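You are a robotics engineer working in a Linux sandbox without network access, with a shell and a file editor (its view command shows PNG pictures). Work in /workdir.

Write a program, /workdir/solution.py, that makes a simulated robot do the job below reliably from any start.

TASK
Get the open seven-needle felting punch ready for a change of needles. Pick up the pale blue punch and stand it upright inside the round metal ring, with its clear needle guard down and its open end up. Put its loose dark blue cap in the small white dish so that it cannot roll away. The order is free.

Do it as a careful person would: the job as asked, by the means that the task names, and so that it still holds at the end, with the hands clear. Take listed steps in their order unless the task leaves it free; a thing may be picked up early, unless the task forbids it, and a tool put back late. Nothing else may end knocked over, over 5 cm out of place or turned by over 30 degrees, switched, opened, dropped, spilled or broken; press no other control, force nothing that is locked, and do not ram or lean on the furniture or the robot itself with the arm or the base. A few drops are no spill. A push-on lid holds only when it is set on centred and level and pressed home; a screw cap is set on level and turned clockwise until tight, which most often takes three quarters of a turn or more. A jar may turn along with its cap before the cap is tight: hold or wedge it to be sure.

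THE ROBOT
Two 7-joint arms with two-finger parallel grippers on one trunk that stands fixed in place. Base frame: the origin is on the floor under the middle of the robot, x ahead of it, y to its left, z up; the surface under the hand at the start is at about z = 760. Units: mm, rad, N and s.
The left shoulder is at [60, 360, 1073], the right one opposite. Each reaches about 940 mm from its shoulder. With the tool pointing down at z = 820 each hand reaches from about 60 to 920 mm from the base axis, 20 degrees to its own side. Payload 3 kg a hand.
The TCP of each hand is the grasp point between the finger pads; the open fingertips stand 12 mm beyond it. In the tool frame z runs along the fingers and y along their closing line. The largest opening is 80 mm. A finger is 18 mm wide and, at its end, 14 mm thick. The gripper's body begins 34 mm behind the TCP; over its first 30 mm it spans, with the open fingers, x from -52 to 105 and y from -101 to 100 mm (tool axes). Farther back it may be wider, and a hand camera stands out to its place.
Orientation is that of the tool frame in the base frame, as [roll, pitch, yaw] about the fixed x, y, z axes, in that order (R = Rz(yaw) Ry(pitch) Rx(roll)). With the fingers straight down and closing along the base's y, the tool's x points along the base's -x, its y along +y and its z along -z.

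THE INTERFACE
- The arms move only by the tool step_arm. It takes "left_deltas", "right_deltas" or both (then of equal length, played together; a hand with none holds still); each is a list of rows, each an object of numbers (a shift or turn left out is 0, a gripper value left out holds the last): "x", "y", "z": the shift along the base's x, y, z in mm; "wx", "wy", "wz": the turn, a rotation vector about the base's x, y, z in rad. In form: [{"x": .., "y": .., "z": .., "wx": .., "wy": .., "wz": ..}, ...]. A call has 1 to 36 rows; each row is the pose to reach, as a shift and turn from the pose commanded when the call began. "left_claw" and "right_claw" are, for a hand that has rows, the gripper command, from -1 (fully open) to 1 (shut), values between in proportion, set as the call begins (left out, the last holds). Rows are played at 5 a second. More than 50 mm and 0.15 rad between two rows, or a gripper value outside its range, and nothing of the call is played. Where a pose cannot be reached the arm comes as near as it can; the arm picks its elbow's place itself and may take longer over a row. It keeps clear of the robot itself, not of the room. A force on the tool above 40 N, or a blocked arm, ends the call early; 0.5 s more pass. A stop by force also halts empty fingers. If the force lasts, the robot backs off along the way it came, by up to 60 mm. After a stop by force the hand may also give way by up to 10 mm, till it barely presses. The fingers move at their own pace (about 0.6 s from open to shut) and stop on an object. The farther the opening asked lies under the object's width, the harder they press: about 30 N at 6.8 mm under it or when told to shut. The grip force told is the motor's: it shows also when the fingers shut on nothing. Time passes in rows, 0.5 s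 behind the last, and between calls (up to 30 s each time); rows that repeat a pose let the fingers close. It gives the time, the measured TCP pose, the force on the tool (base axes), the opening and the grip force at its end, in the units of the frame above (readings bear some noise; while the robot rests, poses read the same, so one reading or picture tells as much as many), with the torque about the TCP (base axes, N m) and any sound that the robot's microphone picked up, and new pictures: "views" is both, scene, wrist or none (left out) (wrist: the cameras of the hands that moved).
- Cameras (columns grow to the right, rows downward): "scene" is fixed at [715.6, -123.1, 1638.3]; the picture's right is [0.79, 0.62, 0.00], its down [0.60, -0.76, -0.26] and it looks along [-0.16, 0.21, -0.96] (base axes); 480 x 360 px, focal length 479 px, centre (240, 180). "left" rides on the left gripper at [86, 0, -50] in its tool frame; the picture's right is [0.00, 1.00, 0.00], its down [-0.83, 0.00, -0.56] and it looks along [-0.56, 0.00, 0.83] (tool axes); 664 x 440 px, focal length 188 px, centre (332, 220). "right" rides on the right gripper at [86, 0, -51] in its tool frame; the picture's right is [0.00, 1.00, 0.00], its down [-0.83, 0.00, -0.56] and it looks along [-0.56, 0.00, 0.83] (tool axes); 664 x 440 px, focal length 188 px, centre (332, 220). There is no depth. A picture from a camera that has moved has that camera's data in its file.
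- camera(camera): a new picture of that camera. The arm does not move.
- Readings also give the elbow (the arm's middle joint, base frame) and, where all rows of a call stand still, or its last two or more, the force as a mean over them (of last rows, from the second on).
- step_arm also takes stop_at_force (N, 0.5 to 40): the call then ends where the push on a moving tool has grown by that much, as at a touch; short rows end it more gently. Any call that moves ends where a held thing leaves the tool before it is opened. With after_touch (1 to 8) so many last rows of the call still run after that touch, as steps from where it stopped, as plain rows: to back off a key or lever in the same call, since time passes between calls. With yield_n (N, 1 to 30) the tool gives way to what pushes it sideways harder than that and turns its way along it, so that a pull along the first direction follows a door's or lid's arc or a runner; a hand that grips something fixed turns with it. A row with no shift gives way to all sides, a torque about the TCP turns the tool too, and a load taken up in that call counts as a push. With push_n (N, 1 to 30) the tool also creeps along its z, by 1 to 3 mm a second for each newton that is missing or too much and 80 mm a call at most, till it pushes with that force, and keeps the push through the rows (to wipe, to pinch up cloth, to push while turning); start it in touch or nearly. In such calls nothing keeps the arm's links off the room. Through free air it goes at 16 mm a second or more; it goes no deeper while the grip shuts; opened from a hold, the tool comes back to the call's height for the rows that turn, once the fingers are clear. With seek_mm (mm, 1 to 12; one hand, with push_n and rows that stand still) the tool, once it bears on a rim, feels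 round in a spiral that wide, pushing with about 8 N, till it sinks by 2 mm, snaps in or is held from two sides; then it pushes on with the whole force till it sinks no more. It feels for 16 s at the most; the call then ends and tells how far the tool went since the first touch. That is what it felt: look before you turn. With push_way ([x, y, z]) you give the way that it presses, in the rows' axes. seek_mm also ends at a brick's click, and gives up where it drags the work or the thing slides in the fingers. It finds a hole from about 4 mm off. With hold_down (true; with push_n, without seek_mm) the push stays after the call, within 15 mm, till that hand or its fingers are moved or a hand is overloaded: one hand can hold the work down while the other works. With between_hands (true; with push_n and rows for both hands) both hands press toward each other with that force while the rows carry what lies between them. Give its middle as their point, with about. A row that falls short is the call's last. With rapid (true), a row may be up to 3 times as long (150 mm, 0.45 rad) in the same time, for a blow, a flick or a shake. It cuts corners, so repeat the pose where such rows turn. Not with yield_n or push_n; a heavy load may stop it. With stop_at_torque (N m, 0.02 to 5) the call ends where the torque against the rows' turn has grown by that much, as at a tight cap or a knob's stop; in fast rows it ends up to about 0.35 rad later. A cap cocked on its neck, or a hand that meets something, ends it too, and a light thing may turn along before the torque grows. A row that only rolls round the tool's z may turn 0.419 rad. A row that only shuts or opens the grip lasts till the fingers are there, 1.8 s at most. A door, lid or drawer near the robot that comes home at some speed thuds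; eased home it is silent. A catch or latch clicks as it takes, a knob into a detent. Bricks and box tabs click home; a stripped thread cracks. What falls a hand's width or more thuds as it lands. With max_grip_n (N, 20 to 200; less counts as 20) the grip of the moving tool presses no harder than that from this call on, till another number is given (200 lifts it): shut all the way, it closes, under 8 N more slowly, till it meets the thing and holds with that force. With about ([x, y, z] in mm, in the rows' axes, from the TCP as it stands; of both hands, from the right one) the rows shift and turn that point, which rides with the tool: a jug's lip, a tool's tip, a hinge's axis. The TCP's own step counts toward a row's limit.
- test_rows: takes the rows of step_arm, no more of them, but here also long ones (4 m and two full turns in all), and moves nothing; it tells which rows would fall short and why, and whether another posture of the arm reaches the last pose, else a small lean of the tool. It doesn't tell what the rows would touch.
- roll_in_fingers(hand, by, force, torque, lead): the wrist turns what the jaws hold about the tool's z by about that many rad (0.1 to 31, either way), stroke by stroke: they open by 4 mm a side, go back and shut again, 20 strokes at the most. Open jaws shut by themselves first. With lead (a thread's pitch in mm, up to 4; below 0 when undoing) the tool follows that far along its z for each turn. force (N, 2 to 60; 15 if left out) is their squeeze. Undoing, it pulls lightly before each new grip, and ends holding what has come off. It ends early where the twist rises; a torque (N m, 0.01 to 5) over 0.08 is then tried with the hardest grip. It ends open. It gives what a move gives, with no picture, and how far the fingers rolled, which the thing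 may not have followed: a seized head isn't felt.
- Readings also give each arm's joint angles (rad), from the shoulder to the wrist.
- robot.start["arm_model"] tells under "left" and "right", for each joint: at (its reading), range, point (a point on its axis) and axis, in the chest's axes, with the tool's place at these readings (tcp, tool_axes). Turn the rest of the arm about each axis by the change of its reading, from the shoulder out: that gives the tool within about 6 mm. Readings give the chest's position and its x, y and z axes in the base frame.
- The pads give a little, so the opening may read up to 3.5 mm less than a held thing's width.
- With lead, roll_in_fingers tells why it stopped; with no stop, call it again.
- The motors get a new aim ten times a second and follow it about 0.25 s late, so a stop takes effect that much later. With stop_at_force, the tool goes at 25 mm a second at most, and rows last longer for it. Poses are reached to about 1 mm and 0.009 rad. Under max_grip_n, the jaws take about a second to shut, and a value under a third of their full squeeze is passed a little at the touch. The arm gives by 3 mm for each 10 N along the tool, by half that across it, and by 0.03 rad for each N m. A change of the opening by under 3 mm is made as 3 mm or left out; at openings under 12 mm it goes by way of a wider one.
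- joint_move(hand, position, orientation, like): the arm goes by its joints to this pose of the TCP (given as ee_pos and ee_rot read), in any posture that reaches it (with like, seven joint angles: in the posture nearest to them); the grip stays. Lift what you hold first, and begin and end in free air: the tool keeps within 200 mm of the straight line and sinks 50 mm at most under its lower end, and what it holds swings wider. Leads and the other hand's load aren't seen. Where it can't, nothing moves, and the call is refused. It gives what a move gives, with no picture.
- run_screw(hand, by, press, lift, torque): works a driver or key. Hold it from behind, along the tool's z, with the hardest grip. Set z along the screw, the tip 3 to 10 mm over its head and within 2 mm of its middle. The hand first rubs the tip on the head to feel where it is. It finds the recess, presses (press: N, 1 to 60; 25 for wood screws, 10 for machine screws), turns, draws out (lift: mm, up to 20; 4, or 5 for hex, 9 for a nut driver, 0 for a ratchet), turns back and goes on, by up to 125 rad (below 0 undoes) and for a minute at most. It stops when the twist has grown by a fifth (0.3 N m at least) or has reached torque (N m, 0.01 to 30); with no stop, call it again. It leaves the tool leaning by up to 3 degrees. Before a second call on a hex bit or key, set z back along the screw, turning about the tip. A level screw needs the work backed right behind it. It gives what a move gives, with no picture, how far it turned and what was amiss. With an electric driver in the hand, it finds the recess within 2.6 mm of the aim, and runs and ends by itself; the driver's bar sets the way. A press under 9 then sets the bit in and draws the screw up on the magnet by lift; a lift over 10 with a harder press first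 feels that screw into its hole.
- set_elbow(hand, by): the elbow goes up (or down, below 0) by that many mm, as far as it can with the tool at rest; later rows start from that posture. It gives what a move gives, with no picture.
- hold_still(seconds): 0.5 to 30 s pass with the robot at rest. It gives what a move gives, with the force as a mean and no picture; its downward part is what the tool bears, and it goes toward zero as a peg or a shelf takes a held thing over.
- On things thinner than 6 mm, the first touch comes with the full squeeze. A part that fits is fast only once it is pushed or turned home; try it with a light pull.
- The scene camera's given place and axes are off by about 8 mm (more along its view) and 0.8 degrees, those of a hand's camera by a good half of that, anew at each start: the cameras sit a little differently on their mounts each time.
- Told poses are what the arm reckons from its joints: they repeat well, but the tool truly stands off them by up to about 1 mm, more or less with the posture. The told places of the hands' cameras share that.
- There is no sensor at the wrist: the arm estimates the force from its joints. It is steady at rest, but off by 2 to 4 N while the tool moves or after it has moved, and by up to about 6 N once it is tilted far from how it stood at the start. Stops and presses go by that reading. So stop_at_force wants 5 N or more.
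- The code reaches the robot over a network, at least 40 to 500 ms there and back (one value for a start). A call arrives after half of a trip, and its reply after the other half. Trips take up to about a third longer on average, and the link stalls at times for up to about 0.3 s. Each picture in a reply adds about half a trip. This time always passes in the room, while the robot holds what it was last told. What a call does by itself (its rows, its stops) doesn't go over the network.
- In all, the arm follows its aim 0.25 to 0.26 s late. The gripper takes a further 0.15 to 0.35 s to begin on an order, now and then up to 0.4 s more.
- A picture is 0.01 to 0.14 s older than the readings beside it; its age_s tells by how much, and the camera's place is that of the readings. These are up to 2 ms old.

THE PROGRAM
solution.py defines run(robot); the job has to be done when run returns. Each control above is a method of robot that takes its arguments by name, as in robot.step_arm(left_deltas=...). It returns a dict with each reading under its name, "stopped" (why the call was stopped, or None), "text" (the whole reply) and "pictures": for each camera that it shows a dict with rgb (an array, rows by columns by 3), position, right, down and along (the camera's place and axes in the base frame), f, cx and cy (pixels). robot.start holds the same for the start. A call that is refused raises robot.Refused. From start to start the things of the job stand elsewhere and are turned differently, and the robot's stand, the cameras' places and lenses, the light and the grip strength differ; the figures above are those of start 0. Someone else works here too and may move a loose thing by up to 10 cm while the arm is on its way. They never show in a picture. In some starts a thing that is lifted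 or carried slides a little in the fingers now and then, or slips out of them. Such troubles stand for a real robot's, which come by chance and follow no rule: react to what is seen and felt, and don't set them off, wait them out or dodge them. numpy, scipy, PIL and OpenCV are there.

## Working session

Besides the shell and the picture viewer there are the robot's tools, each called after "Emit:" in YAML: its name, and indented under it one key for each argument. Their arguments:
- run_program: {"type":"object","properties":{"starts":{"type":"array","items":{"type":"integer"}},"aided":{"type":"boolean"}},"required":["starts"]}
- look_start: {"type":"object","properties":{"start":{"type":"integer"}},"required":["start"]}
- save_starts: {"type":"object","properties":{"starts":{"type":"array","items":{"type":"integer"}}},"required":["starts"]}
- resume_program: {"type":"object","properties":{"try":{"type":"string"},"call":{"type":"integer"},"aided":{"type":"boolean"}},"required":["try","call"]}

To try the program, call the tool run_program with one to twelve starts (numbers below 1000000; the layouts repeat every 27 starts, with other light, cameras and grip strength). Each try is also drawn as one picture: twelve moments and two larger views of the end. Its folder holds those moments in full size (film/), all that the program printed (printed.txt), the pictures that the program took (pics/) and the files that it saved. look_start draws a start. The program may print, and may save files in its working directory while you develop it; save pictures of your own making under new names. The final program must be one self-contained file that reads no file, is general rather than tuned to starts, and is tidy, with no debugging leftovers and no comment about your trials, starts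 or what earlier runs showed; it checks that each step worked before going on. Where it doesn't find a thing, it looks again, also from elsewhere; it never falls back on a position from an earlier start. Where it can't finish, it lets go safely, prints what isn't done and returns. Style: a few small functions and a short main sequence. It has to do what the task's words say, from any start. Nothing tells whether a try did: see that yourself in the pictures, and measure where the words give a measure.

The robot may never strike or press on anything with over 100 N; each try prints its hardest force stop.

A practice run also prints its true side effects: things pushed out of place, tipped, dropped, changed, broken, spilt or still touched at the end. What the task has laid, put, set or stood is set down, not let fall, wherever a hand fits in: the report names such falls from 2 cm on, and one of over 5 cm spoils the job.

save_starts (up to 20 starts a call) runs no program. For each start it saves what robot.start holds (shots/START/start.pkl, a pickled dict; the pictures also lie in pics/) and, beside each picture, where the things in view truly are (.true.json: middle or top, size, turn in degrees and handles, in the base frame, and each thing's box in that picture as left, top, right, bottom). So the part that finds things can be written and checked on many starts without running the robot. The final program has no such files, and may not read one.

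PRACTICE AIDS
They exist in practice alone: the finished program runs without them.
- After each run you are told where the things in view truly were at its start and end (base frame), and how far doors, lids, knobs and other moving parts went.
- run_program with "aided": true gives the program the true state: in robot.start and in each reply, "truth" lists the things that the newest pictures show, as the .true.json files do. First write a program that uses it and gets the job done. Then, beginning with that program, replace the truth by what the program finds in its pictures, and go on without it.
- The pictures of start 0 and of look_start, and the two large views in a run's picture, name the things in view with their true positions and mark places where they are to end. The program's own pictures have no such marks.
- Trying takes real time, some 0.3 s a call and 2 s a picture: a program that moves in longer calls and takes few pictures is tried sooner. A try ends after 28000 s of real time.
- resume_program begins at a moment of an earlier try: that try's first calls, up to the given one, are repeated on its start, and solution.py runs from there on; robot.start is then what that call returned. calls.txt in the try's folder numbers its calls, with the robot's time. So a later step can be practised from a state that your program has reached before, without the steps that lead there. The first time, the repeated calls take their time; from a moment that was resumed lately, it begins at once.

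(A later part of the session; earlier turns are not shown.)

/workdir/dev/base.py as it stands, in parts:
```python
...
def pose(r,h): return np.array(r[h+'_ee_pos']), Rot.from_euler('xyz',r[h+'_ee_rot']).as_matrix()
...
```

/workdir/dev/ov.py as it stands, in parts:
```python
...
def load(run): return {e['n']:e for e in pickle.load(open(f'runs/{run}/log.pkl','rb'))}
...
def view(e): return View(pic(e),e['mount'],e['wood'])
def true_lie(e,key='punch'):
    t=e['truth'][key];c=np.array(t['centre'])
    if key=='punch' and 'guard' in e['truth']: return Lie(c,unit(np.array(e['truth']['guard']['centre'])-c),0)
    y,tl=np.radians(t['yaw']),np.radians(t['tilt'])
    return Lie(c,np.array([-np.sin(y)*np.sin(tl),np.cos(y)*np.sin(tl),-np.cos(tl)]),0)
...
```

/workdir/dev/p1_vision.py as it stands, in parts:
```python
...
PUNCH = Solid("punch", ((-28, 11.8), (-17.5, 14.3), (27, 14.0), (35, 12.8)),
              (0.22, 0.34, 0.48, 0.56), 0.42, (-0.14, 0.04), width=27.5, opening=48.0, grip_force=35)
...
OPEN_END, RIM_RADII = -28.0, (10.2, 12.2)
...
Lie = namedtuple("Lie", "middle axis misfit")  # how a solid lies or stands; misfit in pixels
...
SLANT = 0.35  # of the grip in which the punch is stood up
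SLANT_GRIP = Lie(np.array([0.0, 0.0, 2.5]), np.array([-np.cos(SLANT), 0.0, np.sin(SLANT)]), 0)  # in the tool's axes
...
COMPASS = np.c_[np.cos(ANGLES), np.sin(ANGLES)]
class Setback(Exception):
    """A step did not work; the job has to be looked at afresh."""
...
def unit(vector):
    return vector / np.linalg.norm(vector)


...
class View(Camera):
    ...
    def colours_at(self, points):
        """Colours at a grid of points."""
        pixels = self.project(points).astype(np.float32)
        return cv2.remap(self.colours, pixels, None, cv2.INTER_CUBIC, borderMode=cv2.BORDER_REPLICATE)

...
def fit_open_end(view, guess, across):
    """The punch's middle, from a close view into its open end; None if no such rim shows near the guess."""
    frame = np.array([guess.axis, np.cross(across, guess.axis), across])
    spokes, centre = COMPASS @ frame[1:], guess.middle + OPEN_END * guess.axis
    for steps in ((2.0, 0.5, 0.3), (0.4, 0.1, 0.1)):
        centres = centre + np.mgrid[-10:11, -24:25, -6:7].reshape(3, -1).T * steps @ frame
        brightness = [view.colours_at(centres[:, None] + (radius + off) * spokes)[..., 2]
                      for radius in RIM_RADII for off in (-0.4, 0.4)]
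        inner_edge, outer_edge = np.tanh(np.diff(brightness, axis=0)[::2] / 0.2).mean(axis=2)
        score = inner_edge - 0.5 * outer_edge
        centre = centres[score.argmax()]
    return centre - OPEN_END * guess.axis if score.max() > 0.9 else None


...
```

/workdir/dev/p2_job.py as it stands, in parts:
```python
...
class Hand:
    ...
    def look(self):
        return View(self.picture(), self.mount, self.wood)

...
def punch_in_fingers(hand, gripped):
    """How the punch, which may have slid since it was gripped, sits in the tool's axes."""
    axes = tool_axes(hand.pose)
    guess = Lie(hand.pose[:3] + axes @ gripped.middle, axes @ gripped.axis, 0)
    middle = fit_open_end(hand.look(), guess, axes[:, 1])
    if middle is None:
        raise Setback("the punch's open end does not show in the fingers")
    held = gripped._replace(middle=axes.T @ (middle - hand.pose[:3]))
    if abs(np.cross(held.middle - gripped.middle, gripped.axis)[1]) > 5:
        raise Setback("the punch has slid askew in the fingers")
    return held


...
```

View /workdir/runs/015_start1026/film.png

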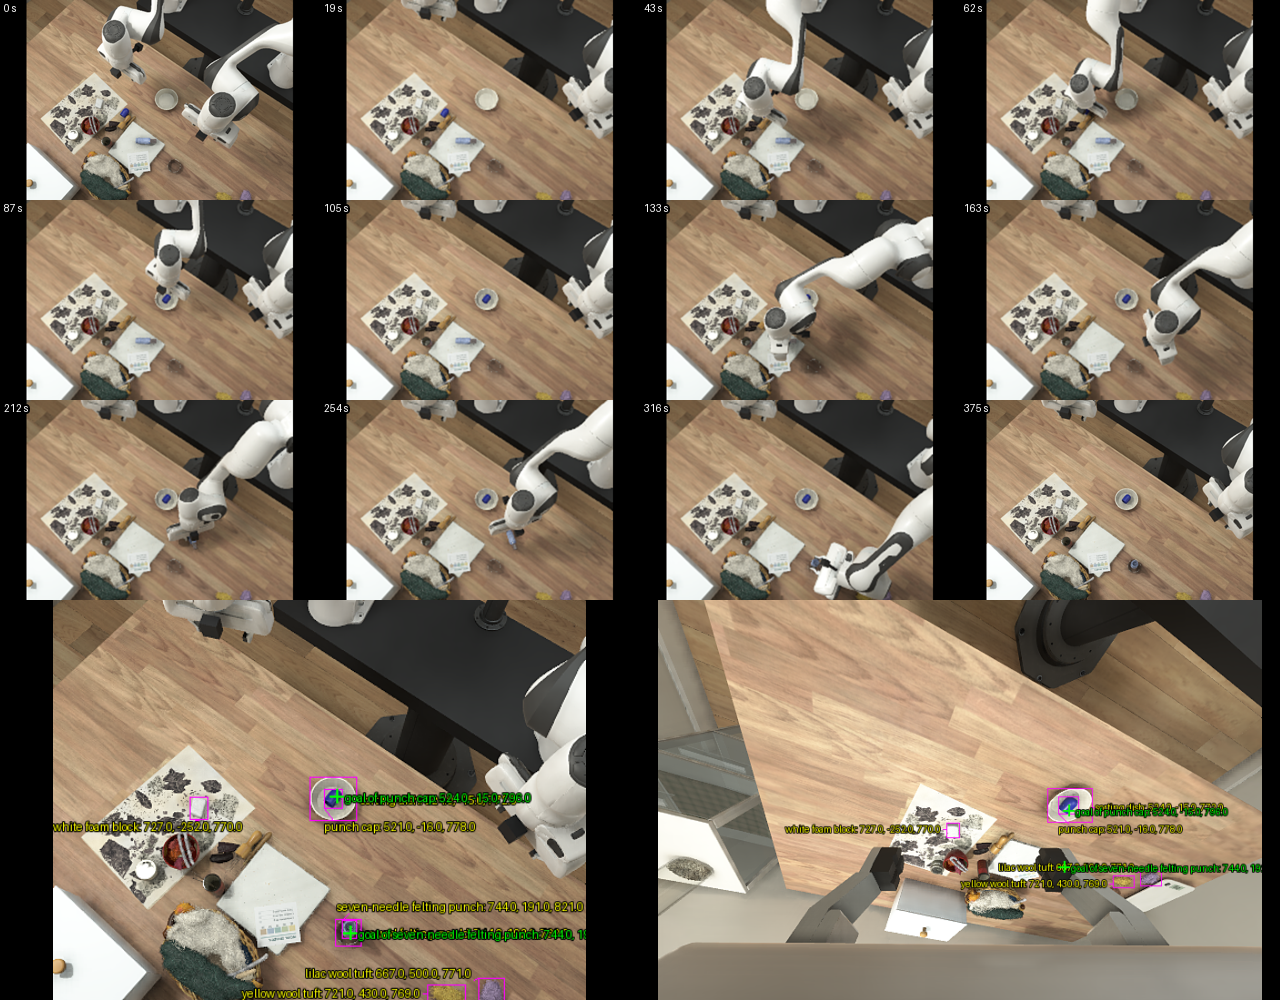

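```bash
cd /workdir; cat > dev/ends.py <<'E'
import sys,glob,json,cv2,numpy as np,os,re
ims=[]
for d in sorted(glob.glob(f'runs/{sys.argv[1]}_start*')):
    f=sorted(glob.glob(d+'/pics/*.png'))[-1];im=cv2.imread(f);c=cv2.resize(im[60:300,212:452],(200,200),interpolation=cv2.INTER_AREA)
    cv2.putText(c,d.split('start')[1],(3,14),0,0.5,(0,255,0),1);ims.append(c)
while len(ims)%6: ims.append(ims[0]*0)
rows=[np.hstack(ims[i:i+6]) for i in range(0,len(ims),6)]
if len(sys.argv)>2:
    x=[]
    for f in sys.argv[2:]:
        im=cv2.imread(f);c=cv2.resize(im[230:380,257:407],(200,200),interpolation=cv2.INTER_CUBIC);cv2.putText(c,f[-24:-4].replace('/pics/',' '),(3,14),0,0.45,(0,255,0),1);x.append(c)
    while len(x)%6: x.append(x[0]*0)
    rows+=[np.hstack(x[i:i+6]) for i in range(0,len(x),6)]
cv2.imwrite('dev/v.png',np.vstack(rows))
E
ls runs/015_start1037/pics | grep png | sed -n 26,38p | tr '\n' ' '; python3 dev/ends.py 015 runs/015_start1026/pics/{120,124,127,130}_left.png
```

```text
084_left.png 087_left.png 093_left.png 108_left.png 110_left.png 116_left.png 120_left.png 124_left.png 127_left.png 130_left.png 144_left.png 145_right.png 147_left.png 
```

View /workdir/dev/v.png

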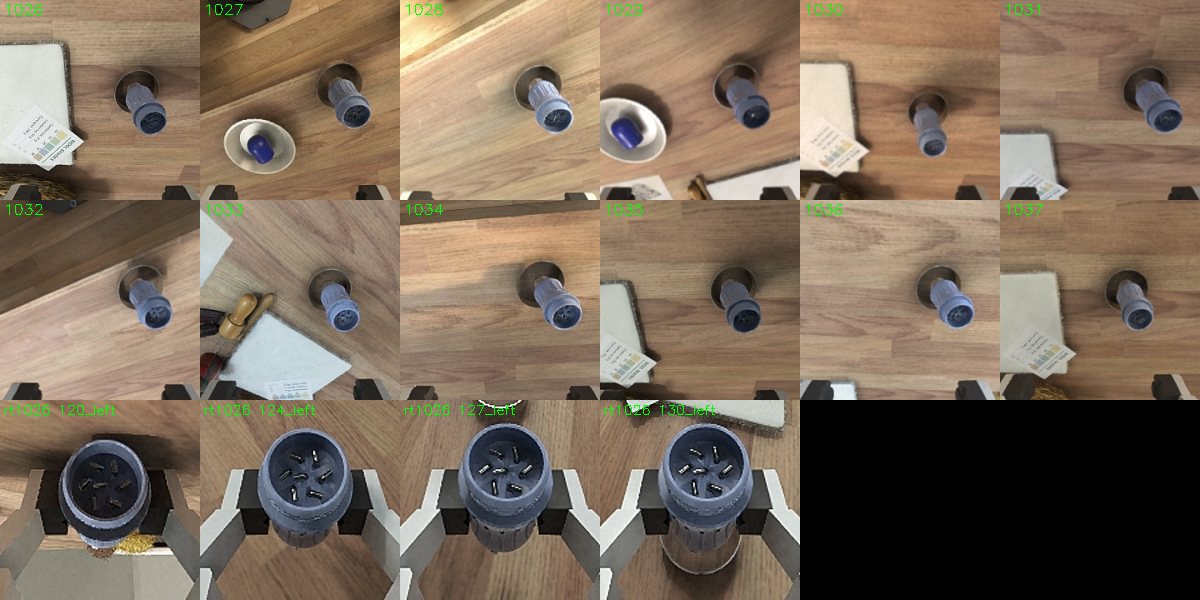

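Emit:
run_program:
  starts: [2037,2038,2039,2040,2041,2042,2043,2044,2045,2046,2047,2048]

```text
start 2037: the program ran to its end; ended at 279 s after 136 calls; force stops 0; side effects: none; picture: runs/016_start2037/film.png
truly, at the start (base frame, mm): seven-needle felting punch middle [794.0, 19.0, 786.0], turned 36.0 degrees; round felting mould top [474.0, 150.0, 759.0], turned -19.0 degrees; punch cap middle [739.0, -126.0, 775.0], turned -85.0 degrees; sorting dish middle [549.0, -327.0, 772.0], turned 153.0 degrees; round felting mould middle [474.0, 150.0, 769.0], turned -19.0 degrees; white foam block middle [777.0, -252.0, 770.0]; clear needle guard middle [768.0, 55.0, 786.0], slid to -0.0 (shut 0.0, open 22.0); guard lock collar middle [776.0, 45.0, 786.0], turned to -0.0 degrees (shut 0.0, open 60.0); leaf-printed paper sheet middle [846.0, -283.0, 761.0], its own corners [[698.0, -147.0, 761.0], [671.0, -381.0, 761.0], [994.0, -418.0, 761.0], [1021.0, -185.0, 761.0]], 100% lying open; tea-stained paper sheet middle [846.0, -281.0, 760.0], its own corners [[697.0, -147.0, 760.0], [672.0, -381.0, 760.0], [996.0, -415.0, 760.0], [1020.0, -182.0, 760.0]], 100% lying open; wooden holder handle middle [763.0, -99.0, 773.0], turned -90.0 degrees; folded pipe cleaner middle [872.0, -194.0, 809.0]; leather thumb guard middle [809.0, -136.0, 764.0]; red wool scrap middle [870.0, -213.0, 786.0]; slim wooden needle holder middle [763.0, -80.0, 766.0], turned 89.0 degrees; pink wool curl middle [882.0, -227.0, 789.0]
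truly, at the end (base frame, mm): seven-needle felting punch middle [476.0, 154.0, 821.0], turned -41.0 degrees; round felting mould top [474.0, 150.0, 759.0], turned -19.0 degrees; punch cap middle [548.0, -326.0, 779.0], turned -90.0 degrees; sorting dish middle [549.0, -327.0, 772.0], turned 153.0 degrees; guard lock collar middle [476.0, 154.0, 789.0], turned to 0.0 degrees (shut 0.0, open 60.0); clear needle guard middle [476.0, 154.0, 776.0], slid to -0.0 (shut 0.0, open 22.0); round felting mould middle [474.0, 150.0, 769.0], turned -19.0 degrees; lilac wool tuft middle [717.0, 500.0, 771.0]; white foam block middle [777.0, -252.0, 770.0]; yellow wool tuft middle [771.0, 430.0, 769.0]
truly, parts that move: clear needle guard slides from 0 (shut) to 22 (open) mm: -0 at the start, -0 to -0 on the way, -0 at the end; guard lock collar turns from 0 (shut) to 60 (open) degrees: -0 at the start, -0 to -0 on the way, 0 at the end; kitchen scale tare button slides from 0 (shut) to 2 (open) mm: -0 at the start, -0 to -0 on the way, -0 at the end
Done: the cap is in the dish, the punch stands in the ring

start 2038: the program ran to its end; ended at 278 s after 134 calls; force stops 0; side effects: none; picture: runs/016_start2038/film.png
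truly, at the start (base frame, mm): seven-needle felting punch middle [744.0, 19.0, 786.0], turned 36.0 degrees; round felting mould top [490.0, 117.0, 759.0], turned 165.0 degrees; punch cap middle [689.0, -126.0, 775.0], turned -85.0 degrees; sorting dish middle [474.0, -24.0, 772.0], turned 92.0 degrees; clear needle guard middle [718.0, 55.0, 786.0], slid to -0.0 (shut 0.0, open 22.0); guard lock collar middle [726.0, 45.0, 786.0], turned to -0.0 degrees (shut 0.0, open 60.0); round felting mould middle [490.0, 117.0, 769.0], turned 165.0 degrees; yellow wool tuft middle [721.0, 430.0, 769.0]; square shade card middle [824.0, 62.0, 772.0], its own corners [[761.0, 64.0, 772.0], [826.0, 0.0, 772.0], [886.0, 60.0, 772.0], [821.0, 125.0, 772.0]], 100% lying open; white foam block middle [727.0, -252.0, 770.0]; felting pad middle [783.0, 16.0, 766.0]; wooden holder handle middle [713.0, -99.0, 773.0], turned -90.0 degrees; lilac wool tuft middle [667.0, 500.0, 771.0]; slim wooden needle holder middle [713.0, -80.0, 766.0], turned 89.0 degrees; brown wool tuft middle [791.0, 467.0, 771.0]; ivory wool tuft middle [948.0, 91.0, 826.0]
truly, at the end (base frame, mm): seven-needle felting punch middle [493.0, 117.0, 821.0], turned -40.0 degrees; round felting mould top [490.0, 117.0, 759.0], turned 165.0 degrees; punch cap middle [473.0, -24.0, 778.0], turned -91.0 degrees; sorting dish middle [474.0, -24.0, 772.0], turned 92.0 degrees; guard lock collar middle [493.0, 117.0, 789.0], turned to 0.0 degrees (shut 0.0, open 60.0); clear needle guard middle [493.0, 117.0, 776.0], slid to -0.0 (shut 0.0, open 22.0); round felting mould middle [490.0, 117.0, 769.0], turned 165.0 degrees; lilac wool tuft middle [667.0, 500.0, 771.0]; white foam block middle [727.0, -252.0, 770.0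]; yellow wool tuft middle [721.0, 430.0, 769.0]
truly, parts that move: clear needle guard slides from 0 (shut) to 22 (open) mm: -0 at the start, -0 to 0.1 on the way, -0 at the end; guard lock collar turns from 0 (shut) to 60 (open) degrees: -0 at the start, -0 to -0 on the way, 0 at the end; kitchen scale tare button slides from 0 (shut) to 2 (open) mm: -0 at the start, -0 to -0 on the way, -0 at the end
Done: the cap is in the dish, the punch stands in the ring

start 2039: the program ran to its end; ended at 262 s after 135 calls; force stops 0; side effects: none; picture: runs/016_start2039/film.png
truly, at the start (base frame, mm): seven-needle felting punch middle [794.0, 19.0, 786.0], turned 36.0 degrees; round felting mould top [558.0, 158.0, 759.0], turned -17.0 degrees; punch cap middle [739.0, -126.0, 775.0], turned -85.0 degrees; sorting dish middle [482.0, -35.0, 772.0], turned -98.0 degrees; round felting mould middle [558.0, 158.0, 769.0], turned -17.0 degrees; wooden holder handle middle [763.0, -99.0, 773.0], turned -90.0 degrees; slim wooden needle holder middle [763.0, -80.0, 766.0], turned 89.0 degrees; white foam block middle [777.0, -252.0, 770.0]; wooden three-needle holder middle [795.0, -99.0, 773.0], turned -90.0 degrees; clear needle guard middle [768.0, 55.0, 786.0], slid to -0.0 (shut 0.0, open 22.0); guard lock collar middle [776.0, 45.0, 786.0], turned to -0.0 degrees (shut 0.0, open 60.0); leather thumb guard middle [809.0, -136.0, 764.0]
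truly, at the end (base frame, mm): seven-needle felting punch middle [560.0, 167.0, 821.0], turned -28.0 degrees; round felting mould top [558.0, 158.0, 759.0], turned -17.0 degrees; punch cap middle [480.0, -35.0, 778.0], turned -90.0 degrees; sorting dish middle [482.0, -35.0, 772.0], turned -98.0 degrees; clear needle guard middle [560.0, 167.0, 776.0], slid to -0.0 (shut 0.0, open 22.0); round felting mould middle [558.0, 158.0, 769.0], turned -17.0 degrees; lilac wool tuft middle [717.0, 500.0, 771.0]; white foam block middle [777.0, -252.0, 770.0]; yellow wool tuft middle [771.0, 430.0, 769.0]
truly, parts that move: clear needle guard slides from 0 (shut) to 22 (open) mm: -0 at the start, -0 to -0 on the way, -0 at the end; guard lock collar turns from 0 (shut) to 60 (open) degrees: -0 at the start, -0 to -0 on the way, 0 at the end; kitchen scale tare button slides from 0 (shut) to 2 (open) mm: -0 at the start, -0 to -0 on the way, -0 at the end
Done: the cap is in the dish, the punch stands in the ring

start 2040: the program ran to its end; ended at 286 s after 136 calls; force stops 0; side effects: none; picture: runs/016_start2040/film.png
truly, at the start (base frame, mm): seven-needle felting punch middle [794.0, 19.0, 786.0], turned 36.0 degrees; round felting mould top [429.0, 162.0, 759.0], turned -70.0 degrees; punch cap middle [739.0, -126.0, 775.0], turned -85.0 degrees; sorting dish middle [620.0, 73.0, 772.0], turned -98.0 degrees; white foam block middle [777.0, -252.0, 770.0]; wooden holder handle middle [763.0, -99.0, 773.0], turned -90.0 degrees; slim wooden needle holder middle [763.0, -80.0, 766.0], turned 89.0 degrees; folded pipe cleaner middle [872.0, -194.0, 809.0]; wooden three-needle holder middle [795.0, -99.0, 773.0], turned -90.0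 degrees; leather thumb guard middle [809.0, -136.0, 764.0]; red wool scrap middle [870.0, -213.0, 786.0]; leather finger guard middle [838.0, -132.0, 766.0]; round felting mould middle [429.0, 162.0, 769.0], turned -70.0 degrees; painted bowl middle [881.0, -199.0, 784.0], turned -90.0 degrees; leaf-printed paper sheet middle [846.0, -283.0, 761.0], its own corners [[698.0, -147.0, 761.0], [671.0, -381.0, 761.0], [994.0, -418.0, 761.0], [1021.0, -185.0, 761.0]], 100% lying open; tea-stained paper sheet middle [846.0, -281.0, 760.0], its own corners [[697.0, -147.0, 760.0], [672.0, -381.0, 760.0], [996.0, -415.0, 760.0], [1020.0, -182.0, 760.0]], 100% lying open
truly, at the end (base frame, mm): seven-needle felting punch middle [428.0, 161.0, 821.0], turned -47.0 degrees; round felting mould top [429.0, 162.0, 759.0], turned -70.0 degrees; punch cap middle [620.0, 72.0, 778.0], turned -90.0 degrees; sorting dish middle [620.0, 73.0, 772.0], turned -98.0 degrees; guard lock collar middle [429.0, 161.0, 789.0], turned to 0.0 degrees (shut 0.0, open 60.0); clear needle guard middle [428.0, 161.0, 776.0], slid to -0.0 (shut 0.0, open 22.0); round felting mould middle [429.0, 162.0, 769.0], turned -70.0 degrees; lilac wool tuft middle [717.0, 500.0, 771.0]; white foam block middle [777.0, -252.0, 770.0]; yellow wool tuft middle [771.0, 430.0, 769.0]
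truly, parts that move: clear needle guard slides from 0 (shut) to 22 (open) mm: -0 at the start, -0 to 0.7 on the way, -0 at the end; guard lock collar turns from 0 (shut) to 60 (open) degrees: -0 at the start, -0 to -0 on the way, 0 at the end; kitchen scale tare button slides from 0 (shut) to 2 (open) mm: -0 at the start, -0 to -0 on the way, -0 at the end
Done: the cap is in the dish, the punch stands in the ring

start 2041: the program ran to its end; ended at 300 s after 146 calls; force stops 0; side effects: none; picture: runs/016_start2041/film.png
truly, at the start (base frame, mm): seven-needle felting punch middle [794.0, -31.0, 786.0], turned 36.0 degrees; round felting mould top [678.0, -36.0, 759.0], turned -128.0 degrees; punch cap middle [739.0, -177.0, 775.0], turned -85.0 degrees; sorting dish middle [466.0, -188.0, 772.0], turned -123.0 degrees; white foam block middle [777.0, -303.0, 770.0]; kitchen scale tare button middle [714.0, 535.0, 779.0], slid to -0.0 (shut 0.0, open 2.0); lilac wool tuft middle [717.0, 450.0, 771.0]; wooden holder handle middle [763.0, -149.0, 773.0], turned -90.0 degrees; leaf-printed paper sheet middle [846.0, -333.0, 761.0], its own corners [[698.0, -197.0, 761.0], [671.0, -431.0, 761.0], [994.0, -469.0, 761.0], [1021.0, -235.0, 761.0]], 100% lying open; tea-stained paper sheet middle [846.0, -332.0, 760.0], its own corners [[697.0, -198.0, 760.0], [672.0, -431.0, 760.0], [996.0, -466.0, 760.0], [1020.0, -232.0, 760.0]], 100% lying open; folded pipe cleaner middle [872.0, -244.0, 809.0]; slim wooden needle holder middle [763.0, -130.0, 766.0], turned 89.0 degrees; leather thumb guard middle [809.0, -187.0, 764.0]; red wool scrap middle [870.0, -263.0, 786.0]; wooden three-needle holder middle [795.0, -149.0, 773.0], turned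 -90.0 degrees; pink wool curl middle [882.0, -278.0, 789.0]
truly, at the end (base frame, mm): seven-needle felting punch middle [677.0, -34.0, 821.0], turned -45.0 degrees; round felting mould top [678.0, -36.0, 759.0], turned -128.0 degrees; punch cap middle [459.0, -188.0, 778.0], turned -90.0 degrees; sorting dish middle [466.0, -188.0, 772.0], turned -123.0 degrees; lilac wool tuft middle [717.0, 450.0, 771.0]; yellow wool tuft middle [771.0, 380.0, 769.0]; white foam block middle [777.0, -303.0, 770.0]; kitchen scale tare button middle [714.0, 535.0, 779.0], slid to -0.0 (shut 0.0, open 2.0)
truly, parts that move: kitchen scale tare button slides from 0 (shut) to 2 (open) mm: -0 at the start, -0 to -0 on the way, -0 at the end; tool drawer slides from 0 (shut) to 300 (open) mm: 0 at the start, 0 to 0 on the way, 0 at the end; clear needle guard slides from 0 (shut) to 22 (open) mm: -0 at the start, -0 to 0.8 on the way, -0 at the end; guard lock collar turns from 0 (shut) to 60 (open) degrees: -0 at the start, -0 to -0 on the way, 0 at the end
Done: the cap is in the dish, the punch stands in the ring

start 2042: the program ran to its end; ended at 334 s after 161 calls; force stops 0; side effects: none; picture: runs/016_start2042/film.png
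truly, at the start (base frame, mm): seven-needle felting punch middle [794.0, 19.0, 786.0], turned 36.0 degrees; round felting mould top [756.0, 276.0, 759.0], turned -176.0 degrees; punch cap middle [739.0, -126.0, 775.0], turned -85.0 degrees; sorting dish middle [644.0, 18.0, 772.0], turned -169.0 degrees; round felting mould middle [756.0, 276.0, 769.0], turned -176.0 degrees; wooden holder handle middle [763.0, -99.0, 773.0], turned -90.0 degrees; slim wooden needle holder middle [763.0, -80.0, 766.0], turned 89.0 degrees; white foam block middle [777.0, -252.0, 770.0]; lilac wool tuft middle [717.0, 500.0, 771.0]; wooden three-needle holder middle [795.0, -99.0, 773.0], turned -90.0 degrees; yellow wool tuft middle [771.0, 430.0, 769.0]; leather thumb guard middle [809.0, -136.0, 764.0]
truly, at the end (base frame, mm): seven-needle felting punch middle [756.0, 274.0, 821.0], turned 6.0 degrees; round felting mould top [756.0, 276.0, 759.0], turned -176.0 degrees; punch cap middle [642.0, 17.0, 778.0], turned -90.0 degrees; sorting dish middle [644.0, 18.0, 772.0], turned -169.0 degrees; clear needle guard middle [756.0, 274.0, 776.0], slid to -0.0 (shut 0.0, open 22.0); round felting mould middle [756.0, 276.0, 769.0], turned -176.0 degrees; lilac wool tuft middle [717.0, 500.0, 771.0]; white foam block middle [777.0, -252.0, 770.0]; yellow wool tuft middle [771.0, 430.0, 769.0]
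truly, parts that move: clear needle guard slides from 0 (shut) to 22 (open) mm: -0 at the start, -0 to -0 on the way, -0 at the end; guard lock collar turns from 0 (shut) to 60 (open) degrees: -0 at the start, -0 to -0 on the way, 0 at the end; kitchen scale tare button slides from 0 (shut) to 2 (open) mm: -0 at the start, -0 to -0 on the way, -0 at the end
Done: the cap is in the dish, the punch stands in the ring

start 2043: the program ran to its end; ended at 258 s after 133 calls; force stops 0; side effects: none; picture: runs/016_start2043/film.png
truly, at the start (base frame, mm): seven-needle felting punch middle [744.0, 19.0, 786.0], turned 36.0 degrees; round felting mould top [388.0, -27.0, 759.0], turned 85.0 degrees; punch cap middle [689.0, -126.0, 775.0], turned -85.0 degrees; sorting dish middle [575.0, -51.0, 772.0], turned -18.0 degrees; white foam block middle [727.0, -252.0, 770.0]; clear needle guard middle [718.0, 55.0, 786.0], slid to -0.0 (shut 0.0, open 22.0); round felting mould middle [388.0, -27.0, 769.0], turned 85.0 degrees; guard lock collar middle [726.0, 45.0, 786.0], turned to -0.0 degrees (shut 0.0, open 60.0); leaf-printed paper sheet middle [796.0, -283.0, 761.0], its own corners [[648.0, -147.0, 761.0], [621.0, -381.0, 761.0], [944.0, -418.0, 761.0], [971.0, -185.0, 761.0]], 100% lying open; tea-stained paper sheet middle [796.0, -281.0, 760.0], its own corners [[647.0, -147.0, 760.0], [622.0, -381.0, 760.0], [946.0, -415.0, 760.0], [970.0, -182.0, 760.0]], 100% lying open; folded pipe cleaner middle [822.0, -194.0, 809.0]; wooden holder handle middle [713.0, -99.0, 773.0], turned -90.0 degrees; red wool scrap middle [820.0, -213.0, 786.0]; leather thumb guard middle [759.0, -136.0, 764.0]; yellow wool tuft middle [721.0, 430.0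, 769.0]; slim wooden needle holder middle [713.0, -80.0, 766.0], turned 89.0 degrees
truly, at the end (base frame, mm): seven-needle felting punch middle [390.0, -26.0, 821.0], turned -59.0 degrees; round felting mould top [388.0, -27.0, 759.0], turned 85.0 degrees; punch cap middle [574.0, -50.0, 779.0], turned -90.0 degrees; sorting dish middle [575.0, -51.0, 772.0], turned -18.0 degrees; lilac wool tuft middle [667.0, 500.0, 771.0]; white foam block middle [727.0, -252.0, 770.0]; yellow wool tuft middle [721.0, 430.0, 769.0]; guard lock collar middle [390.0, -26.0, 789.0], turned to 0.0 degrees (shut 0.0, open 60.0); clear needle guard middle [390.0, -26.0, 776.0], slid to -0.0 (shut 0.0, open 22.0); kitchen scale tare button middle [664.0, 585.0, 779.0], slid to -0.0 (shut 0.0, open 2.0); round felting mould middle [388.0, -27.0, 769.0], turned 85.0 degrees
truly, parts that move: clear needle guard slides from 0 (shut) to 22 (open) mm: -0 at the start, -0 to -0 on the way, -0 at the end; guard lock collar turns from 0 (shut) to 60 (open) degrees: -0 at the start, -0 to -0 on the way, 0 at the end; kitchen scale tare button slides from 0 (shut) to 2 (open) mm: -0 at the start, -0 to -0 on the way, -0 at the end
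Done: the cap is in the dish, the punch stands in the ring

start 2044: the program ran to its end; ended at 273 s after 136 calls; force stops 0; side effects: none; picture: runs/016_start2044/film.png
truly, at the start (base frame, mm): seven-needle felting punch middle [794.0, 19.0, 786.0], turned 36.0 degrees; round felting mould top [526.0, 214.0, 759.0], turned -136.0 degrees; punch cap middle [739.0, -126.0, 775.0], turned -85.0 degrees; sorting dish middle [487.0, -168.0, 772.0], turned -45.0 degrees; round felting mould middle [526.0, 214.0, 769.0], turned -136.0 degrees; white foam block middle [777.0, -252.0, 770.0]; wooden holder handle middle [763.0, -99.0, 773.0], turned -90.0 degrees; clear needle guard middle [768.0, 55.0, 786.0], slid to -0.0 (shut 0.0, open 22.0); guard lock collar middle [776.0, 45.0, 786.0], turned to -0.0 degrees (shut 0.0, open 60.0); slim wooden needle holder middle [763.0, -80.0, 766.0], turned 89.0 degrees; leather thumb guard middle [809.0, -136.0, 764.0]; folded pipe cleaner middle [872.0, -194.0, 809.0]; leaf-printed paper sheet middle [846.0, -283.0, 761.0], its own corners [[698.0, -147.0, 761.0], [671.0, -381.0, 761.0], [994.0, -418.0, 761.0], [1021.0, -185.0, 761.0]], 100% lying open; tea-stained paper sheet middle [846.0, -281.0, 760.0], its own corners [[697.0, -147.0, 760.0], [672.0, -381.0, 760.0], [996.0, -415.0, 760.0], [1020.0, -182.0, 760.0]], 100% lying open; wooden three-needle holder middle [795.0, -99.0, 773.0], turned -90.0 degrees; red wool scrap middle [870.0, -213.0, 786.0]
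truly, at the end (base frame, mm): seven-needle felting punch middle [526.0, 214.0, 821.0], turned -29.0 degrees; round felting mould top [526.0, 214.0, 759.0], turned -136.0 degrees; punch cap middle [479.0, -169.0, 779.0], turned -90.0 degrees; sorting dish middle [487.0, -168.0, 772.0], turned -45.0 degrees; guard lock collar middle [526.0, 214.0, 789.0], turned to 0.0 degrees (shut 0.0, open 60.0); clear needle guard middle [526.0, 214.0, 776.0], slid to -0.0 (shut 0.0, open 22.0); round felting mould middle [526.0, 214.0, 769.0], turned -136.0 degrees; lilac wool tuft middle [717.0, 500.0, 771.0]; white foam block middle [777.0, -252.0, 770.0]; yellow wool tuft middle [771.0, 430.0, 769.0]
truly, parts that move: clear needle guard slides from 0 (shut) to 22 (open) mm: -0 at the start, -0 to -0 on the way, -0 at the end; guard lock collar turns from 0 (shut) to 60 (open) degrees: -0 at the start, -0 to -0 on the way, 0 at the end; kitchen scale tare button slides from 0 (shut) to 2 (open) mm: -0 at the start, -0 to -0 on the way, -0 at the end
Done: the cap is in the dish, the punch stands in the ring

start 2045: the program ran to its end; ended at 260 s after 138 calls; force stops 0; side effects: none; picture: runs/016_start2045/film.png
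truly, at the start (base frame, mm): seven-needle felting punch middle [794.0, -31.0, 786.0], turned 36.0 degrees; round felting mould top [486.0, 169.0, 759.0], turned -19.0 degrees; punch cap middle [739.0, -177.0, 775.0], turned -85.0 degrees; sorting dish middle [575.0, -135.0, 772.0], turned 86.0 degrees; round felting mould middle [486.0, 169.0, 769.0], turned -19.0 degrees; wooden holder handle middle [763.0, -149.0, 773.0], turned -90.0 degrees; white foam block middle [777.0, -303.0, 770.0]; clear needle guard middle [768.0, 5.0, 786.0], slid to -0.0 (shut 0.0, open 22.0); slim wooden needle holder middle [763.0, -130.0, 766.0], turned 89.0 degrees; guard lock collar middle [776.0, -5.0, 786.0], turned to -0.0 degrees (shut 0.0, open 60.0); wooden three-needle holder middle [795.0, -149.0, 773.0], turned -90.0 degrees; leather thumb guard middle [809.0, -187.0, 764.0]; leather finger guard middle [838.0, -182.0, 766.0]; yellow wool tuft middle [771.0, 380.0, 769.0]; folded pipe cleaner middle [872.0, -244.0, 809.0]
truly, at the end (base frame, mm): seven-needle felting punch middle [486.0, 169.0, 821.0], turned -39.0 degrees; round felting mould top [486.0, 169.0, 759.0], turned -19.0 degrees; punch cap middle [571.0, -136.0, 778.0], turned -90.0 degrees; sorting dish middle [575.0, -135.0, 772.0], turned 86.0 degrees; guard lock collar middle [486.0, 169.0, 789.0], turned to 0.0 degrees (shut 0.0, open 60.0); clear needle guard middle [486.0, 169.0, 776.0], slid to -0.0 (shut 0.0, open 22.0); round felting mould middle [486.0, 169.0, 769.0], turned -19.0 degrees; lilac wool tuft middle [717.0, 450.0, 771.0]; yellow wool tuft middle [771.0, 380.0, 769.0]; white foam block middle [777.0, -303.0, 770.0]; kitchen scale tare button middle [714.0, 535.0, 779.0], slid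 to -0.0 (shut 0.0, open 2.0)
truly, parts that move: clear needle guard slides from 0 (shut) to 22 (open) mm: -0 at the start, -0 to 0.4 on the way, -0 at the end; guard lock collar turns from 0 (shut) to 60 (open) degrees: -0 at the start, -0 to -0 on the way, 0 at the end; kitchen scale tare button slides from 0 (shut) to 2 (open) mm: -0 at the start, -0 to -0 on the way, -0 at the end
Done: the cap is in the dish, the punch stands in the ring

start 2046: the program ran to its end; ended at 277 s after 138 calls; force stops 0; side effects: none; picture: runs/016_start2046/film.png
truly, at the start (base frame, mm): seven-needle felting punch middle [794.0, -31.0, 786.0], turned 36.0 degrees; round felting mould top [546.0, 74.0, 759.0], turned 123.0 degrees; punch cap middle [739.0, -177.0, 775.0], turned -85.0 degrees; sorting dish middle [584.0, -371.0, 772.0], turned 177.0 degrees; round felting mould middle [546.0, 74.0, 769.0], turned 123.0 degrees; clear needle guard middle [768.0, 5.0, 786.0], slid to -0.0 (shut 0.0, open 22.0); guard lock collar middle [776.0, -5.0, 786.0], turned to -0.0 degrees (shut 0.0, open 60.0); white foam block middle [777.0, -303.0, 770.0]; yellow wool tuft middle [771.0, 380.0, 769.0]; square shade card middle [874.0, 12.0, 772.0], its own corners [[811.0, 14.0, 772.0], [876.0, -50.0, 772.0], [936.0, 10.0, 772.0], [871.0, 74.0, 772.0]], 100% lying open; felting pad middle [833.0, -34.0, 766.0]; wooden holder handle middle [763.0, -149.0, 773.0], turned -90.0 degrees; slim wooden needle holder middle [763.0, -130.0, 766.0], turned 89.0 degrees; lilac wool tuft middle [717.0, 450.0, 771.0]; wooden three-needle holder middle [795.0, -149.0, 773.0], turned -90.0 degrees; leather thumb guard middle [809.0, -187.0, 764.0]
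truly, at the end (base frame, mm): seven-needle felting punch middle [546.0, 75.0, 821.0], turned -34.0 degrees; round felting mould top [546.0, 74.0, 759.0], turned 123.0 degrees; punch cap middle [576.0, -375.0, 778.0], turned -90.0 degrees; sorting dish middle [584.0, -371.0, 772.0], turned 177.0 degrees; clear needle guard middle [546.0, 75.0, 776.0], slid to -0.0 (shut 0.0, open 22.0); round felting mould middle [546.0, 74.0, 769.0], turned 123.0 degrees; lilac wool tuft middle [717.0, 450.0, 771.0]; yellow wool tuft middle [771.0, 380.0, 769.0]; white foam block middle [777.0, -303.0, 770.0]
truly, parts that move: clear needle guard slides from 0 (shut) to 22 (open) mm: -0 at the start, -0 to 0.3 on the way, -0 at the end; guard lock collar turns from 0 (shut) to 60 (open) degrees: -0 at the start, -0 to -0 on the way, 0 at the end; kitchen scale tare button slides from 0 (shut) to 2 (open) mm: -0 at the start, -0 to -0 on the way, -0 at the end
Done: the cap is in the dish, the punch stands in the ring

start 2047: the program ran to its end; ended at 303 s after 136 calls; force stops 0; side effects: none; picture: runs/016_start2047/film.png
truly, at the start (base frame, mm): seven-needle felting punch middle [794.0, 19.0, 786.0], turned 36.0 degrees; round felting mould top [591.0, 350.0, 759.0], turned -132.0 degrees; punch cap middle [739.0, -126.0, 775.0], turned -85.0 degrees; sorting dish middle [441.0, -156.0, 772.0], turned 177.0 degrees; round felting mould middle [591.0, 350.0, 769.0], turned -132.0 degrees; wooden holder handle middle [763.0, -99.0, 773.0], turned -90.0 degrees; slim wooden needle holder middle [763.0, -80.0, 766.0], turned 89.0 degrees; white foam block middle [777.0, -252.0, 770.0]; clear needle guard middle [768.0, 55.0, 786.0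], slid to -0.0 (shut 0.0, open 22.0); yellow wool tuft middle [771.0, 430.0, 769.0]; lilac wool tuft middle [717.0, 500.0, 771.0]; wooden three-needle holder middle [795.0, -99.0, 773.0], turned -90.0 degrees; leather thumb guard middle [809.0, -136.0, 764.0]; leather finger guard middle [838.0, -132.0, 766.0]; folded pipe cleaner middle [872.0, -194.0, 809.0]; red wool scrap middle [870.0, -213.0, 786.0]
truly, at the end (base frame, mm): seven-needle felting punch middle [590.0, 351.0, 821.0], turned -8.0 degrees; round felting mould top [591.0, 350.0, 759.0], turned -132.0 degrees; punch cap middle [440.0, -156.0, 778.0], turned -90.0 degrees; sorting dish middle [441.0, -156.0, 772.0], turned 177.0 degrees; clear needle guard middle [590.0, 351.0, 776.0], slid to -0.0 (shut 0.0, open 22.0); round felting mould middle [591.0, 350.0, 769.0], turned -132.0 degrees; lilac wool tuft middle [717.0, 500.0, 771.0]; white foam block middle [777.0, -252.0, 770.0]; yellow wool tuft middle [771.0, 430.0, 769.0]
truly, parts that move: clear needle guard slides from 0 (shut) to 22 (open) mm: -0 at the start, -0 to -0 on the way, -0 at the end; kitchen scale tare button slides from 0 (shut) to 2 (open) mm: -0 at the start, -0 to -0 on the way, -0 at the end; guard lock collar turns from 0 (shut) to 60 (open) degrees: -0 at the start, -0 to -0 on the way, 0 at the end
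Done: the cap is in the dish, the punch stands in the ring

start 2048: the program ran to its end; ended at 390 s after 195 calls; force stops 0; side effects: none; picture: runs/016_start2048/film.png
truly, at the start (base frame, mm): seven-needle felting punch middle [794.0, 19.0, 786.0], turned 36.0 degrees; round felting mould top [781.0, 257.0, 759.0], turned 168.0 degrees; punch cap middle [739.0, -126.0, 775.0], turned -85.0 degrees; sorting dish middle [613.0, 56.0, 772.0], turned 2.0 degrees; round felting mould middle [781.0, 257.0, 769.0], turned 168.0 degrees; yellow wool tuft middle [771.0, 430.0, 769.0]; lilac wool tuft middle [717.0, 500.0, 771.0]; wooden holder handle middle [763.0, -99.0, 773.0], turned -90.0 degrees; slim wooden needle holder middle [763.0, -80.0, 766.0], turned 89.0 degrees; white foam block middle [777.0, -252.0, 770.0]; clear needle guard middle [768.0, 55.0, 786.0], slid to -0.0 (shut 0.0, open 22.0); wooden three-needle holder middle [795.0, -99.0, 773.0], turned -90.0 degrees; guard lock collar middle [776.0, 45.0, 786.0], turned to -0.0 degrees (shut 0.0, open 60.0); leather thumb guard middle [809.0, -136.0, 764.0]; folded pipe cleaner middle [872.0, -194.0, 809.0]; kitchen scale tare button middle [714.0, 585.0, 779.0], slid to -0.0 (shut 0.0, open 2.0)
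truly, at the end (base frame, mm): seven-needle felting punch middle [778.0, 265.0, 821.0], turned 8.0 degrees; round felting mould top [781.0, 257.0, 759.0], turned 168.0 degrees; punch cap middle [610.0, 56.0, 778.0], turned -90.0 degrees; sorting dish middle [613.0, 56.0, 772.0], turned 2.0 degrees; lilac wool tuft middle [717.0, 500.0, 771.0]; clear needle guard middle [778.0, 265.0, 776.0], slid to -0.0 (shut 0.0, open 22.0); white foam block middle [777.0, -252.0, 770.0]; yellow wool tuft middle [771.0, 430.0, 769.0]; round felting mould middle [781.0, 257.0, 769.0], turned 168.0 degrees
truly, parts that move: clear needle guard slides from 0 (shut) to 22 (open) mm: -0 at the start, -0 to -0 on the way, -0 at the end; guard lock collar turns from 0 (shut) to 60 (open) degrees: -0 at the start, -0 to -0 on the way, 0 at the end; kitchen scale tare button slides from 0 (shut) to 2 (open) mm: -0 at the start, -0 to -0 on the way, -0 at the end
Setback: the punch has slid askew in the fingers
Done: the cap is in the dish, the punch stands in the ring
```

```bash
cd /workdir; ls runs/016_start2039/pics | grep png | sed -n 29,37p | tr '\n' ' '; echo; ls runs/016_start2048/pics | grep png | sed -n 46,58p | tr '\n' ' '; echo; A=$(ls runs/016_start2039/pics/*.png | sed -n 32,37p); B=$(ls runs/016_start2048/pics/*.png | tail -17 | head -6); python3 dev/ends.py 016 $A $B
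```

```text
108_left.png 110_left.png 116_left.png 120_left.png 124_left.png 127_left.png 130_left.png 133_left.png 142_left.png 
179_left.png 185_left.png 189_left.png 193_left.png 196_left.png 198_left.png 201_left.png 210_left.png 211_right.png 214_left.png 216_left.png 218_left.png 219_right.png 
```

View /workdir/dev/v.png

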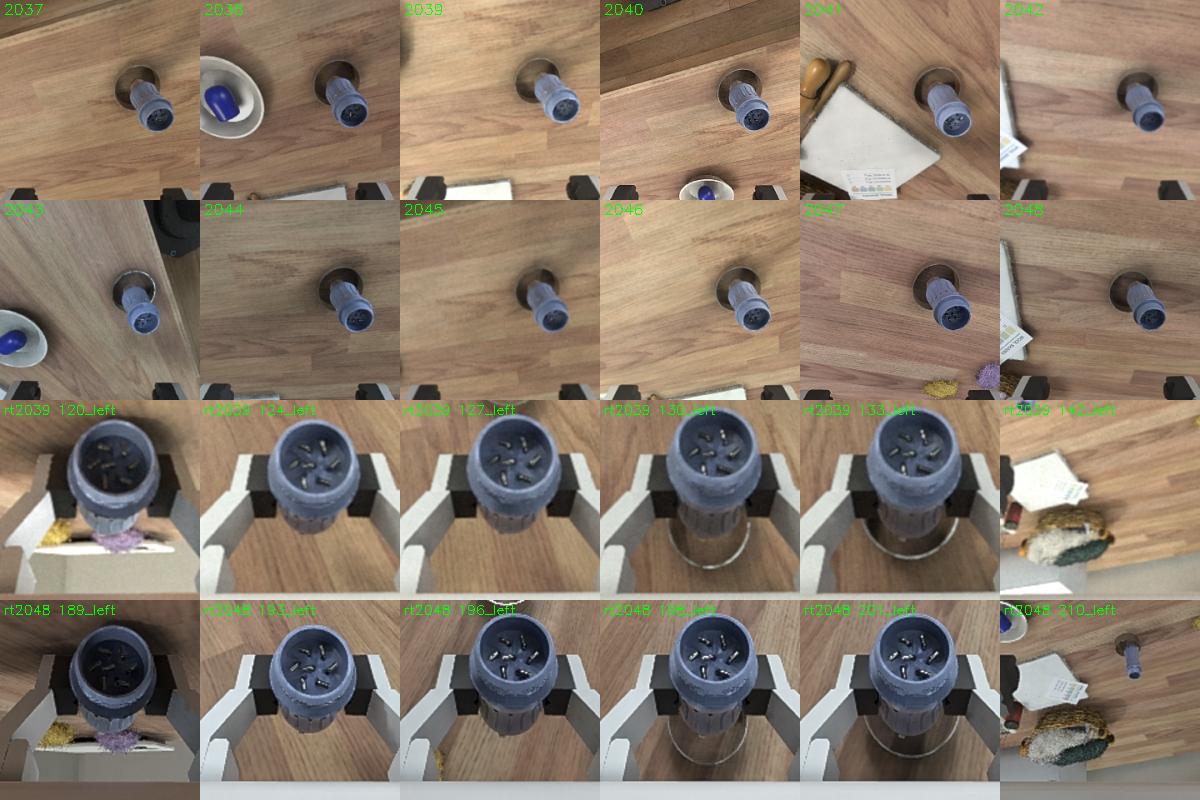

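```bash
cd /workdir; python3 - <<'E'
p='/workdir/dev/p1_vision.py';s=open(p).read()
def rep(a,b):
    global s
    assert s.count(a)==1,(s.count(a),a)
    s=s.replace(a,b)
rep('''    """The punch's middle, from a close view into its open end; None if no such rim shows near the guess."""''',
'''    """The middle of the punch's open end, from a close view into it; None if no such rim shows near the guess."""''')
rep('''    return centre - OPEN_END * guess.axis if score.max() > 0.9 else None
''','''    return centre if score.max() > 0.9 else None


def fit_far_end(view, open_end, axis, across):
    """The punch's axis, swung about across till the edge of its collar lies where the blue ends in the view."""
    away = np.cross(across, axis) * np.sign(np.cross(across, axis) @ (open_end - view.place))
    axes = np.array([unit(axis + swing * away) for swing in np.linspace(-0.25, 0.25, 101)])
    along, radius = PUNCH.profile[-1]
    collars = open_end + (along - OPEN_END) * axes
    spokes = COMPASS[13:20] @ [away, across]
    inside, outside = (view.colours_at(collars[:, None] + (radius + off) * spokes)[..., 0] for off in (-1.0, 1.0))
    return axes[(inside - outside).mean(axis=1).argmax()]
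''')
open(p,'w').write(s)
p='/workdir/dev/p2_job.py';s=open(p).read()
rep('''    axes = tool_axes(hand.pose)
    guess = Lie(hand.pose[:3] + axes @ gripped.middle, axes @ gripped.axis, 0)
    middle = fit_open_end(hand.look(), guess, axes[:, 1])
    if middle is None:
        raise Setback("the punch's open end does not show in the fingers")
    held = gripped._replace(middle=axes.T @ (middle - hand.pose[:3]))
    if abs(np.cross(held.middle - gripped.middle, gripped.axis)[1]) > 5:
        raise Setback("the punch has slid askew in the fingers")
    return held
''','''    axes, view = tool_axes(hand.pose), hand.look()
    guess = Lie(hand.pose[:3] + axes @ gripped.middle, axes @ SLANT_GRIP.axis, 0)
    open_end = fit_open_end(view, guess, axes[:, 1])
    if open_end is None:
        raise Setback("the punch's open end does not show in the fingers")
    axis = fit_far_end(view, open_end, guess.axis, axes[:, 1])
    held = Lie(axes.T @ (open_end - OPEN_END * axis - hand.pose[:3]), axes.T @ axis, 0)
    aside, turn = np.cross([held.middle - gripped.middle, held.axis], SLANT_GRIP.axis)[:, 1]
    if abs(aside) > 5 or abs(turn) > 0.11:
        raise Setback("the punch has slid askew in the fingers")
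    return held
''')
open(p,'w').write(s)
E
cat > dev/t_tilt.py <<'E'
import sys,glob;sys.path.insert(0,'/workdir/dev')
from ov import *
from scipy.spatial.transform import Rotation
def tool_axes(pose): return Rotation.from_euler("ZYX", pose[3:] * [1, -1, 1]).as_matrix() * [-1, 1, -1]
rows=[]
for p in sorted(sum((glob.glob(f'runs/{a}*/log.pkl') for a in sys.argv[1:]),[])):
    run=p.split('/')[1];L=load(run)
    for e in L.values():
        if 'punch_in_fingers' not in e['who'] or 'guard' not in e['truth'] or 'punch' not in e['truth']: continue
        v=view(e);ax=tool_axes(e['pose']);g=Lie(e['pose'][:3]+ax@SLANT_GRIP.middle,ax@SLANT_GRIP.axis,0)
        o=fit_open_end(v,g,ax[:,1])
        if o is None: print(run,e['n'],'none');continue
        a=fit_far_end(v,o,g.axis,ax[:,1]);t=true_lie(e)
        gam=lambda a:np.degrees(np.arctan2((ax.T@a)[2],-(ax.T@a)[0]))
        n=ax@[np.sin(SLANT),0,np.cos(SLANT)];tip=np.array(e['truth']['guard']['centre'])+16*t.axis
        rows.append((run,e['n'],'take' in e['who'],gam(a),gam(t.axis),(o+89*a-tip)@n,(o+89*g.axis-tip)@n))
A=np.array([r[2:] for r in rows],float)
for k in (1,0):
    B=A[A[:,0]==k];print('first look' if k else 'upright',len(B),'gamma err',np.percentile(B[:,1]-B[:,2],[0,5,50,95,100]),'tip err new',np.percentile(B[:,3],[0,5,50,95,100]),'old',np.percentile(B[:,4],[0,5,50,95,100]))
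for r in rows:
    if abs(r[3]-20)>2.8 or abs(r[4]-20)>2.5: print(r[:3],np.array(r[3:]))
E
python3 dev/t_tilt.py 009 01
```

```text
first look 27 gamma err [-3.8 -3.1 -1.1  3.1  3.3] tip err new [-6.6 -5.2 -2.2  3.7  4.1] old [-3.9 -3.3 -1.1  0.8  0.9]
upright 124 gamma err [-14.  -12.1  -1.3   3.    5. ] tip err new [-20.8 -18.5  -2.1   4.4   7.7] old [-5.  -3.8 -0.5  0.9  8.3]
('009_start5', 95, False) [20.6 22.7 -2.9 -3.8]
('010_start10', 100, False) [  7.4  19.8 -19.    0.5]
('010_start10', 103, False) [  6.   20.1 -20.8   0.8]
('010_start12', 104, False) [23.2 20.1  4.7 -0.2]
('010_start12', 107, False) [23.2 20.5  4.2 -0.7]
('010_start7', 107, False) [  7.4  20.1 -19.7  -0.2]
('011_start18', 133, False) [23.5 19.5  5.7  0.3]
('011_start18', 138, False) [23.5 20.3  4.7 -0.7]
('011_start18', 141, False) [  7.6  19.1 -18.5   0.6]
('011_start20', 111, False) [  7.4  20.2 -19.    0.6]
('011_start21', 107, False) [17.2 21.4 -6.  -1.5]
('011_start21', 110, False) [17.2 20.2 -5.2 -0.7]
('012_start24', 131, False) [  9.6  19.1 -15.6   0.6]
('012_start24', 134, False) [  8.2  20.3 -18.9  -0.6]
('012_start25', 97, True) [23.2 20.3  3.6 -1.3]
('012_start25', 105, False) [14.3 14.5 -0.5  8.3]
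('012_start25', 180, True) [23.2 20.   3.8 -1.1]
('012_start26', 109, False) [24.3 22.1  2.9 -3.8]
('012_start26', 164, False) [24.6 19.9  6.  -1.1]
('012_start26', 169, False) [25.2 20.2  7.7 -0.2]
('012_start26', 172, False) [14.6 16.1 -1.5  7. ]
('013_start10', 326, False) [  8.2  20.3 -17.7   0.6]
('013_start10', 329, False) [  7.6  19.8 -17.9   1.2]
('013_start22', 285, False) [18.  23.  -8.  -4.9]
('013_start22', 293, False) [17.8 22.9 -8.5 -5. ]
('013_start23', 121, False) [23.2 20.2  4.1 -0.8]
('013_start23', 124, False) [23.2 19.8  4.9  0. ]
('013_start7', 107, True) [23.2 19.9  4.1 -0.8]
('013_start7', 168, True) [22.9 20.4  3.  -1.4]
('014_start10', 103, False) [  7.9  20.6 -18.5   0.2]
('014_start10', 106, False) [  7.4  19.9 -18.7   0.9]
('014_start17', 126, False) [17.2 19.6 -4.4 -0. ]
('014_start22', 99, False) [17.8 22.8 -7.7 -4.1]
('014_start22', 104, False) [17.8 22.9 -8.2 -4.7]
('014_start22', 107, False) [17.5 22.5 -8.6 -4.6]
```

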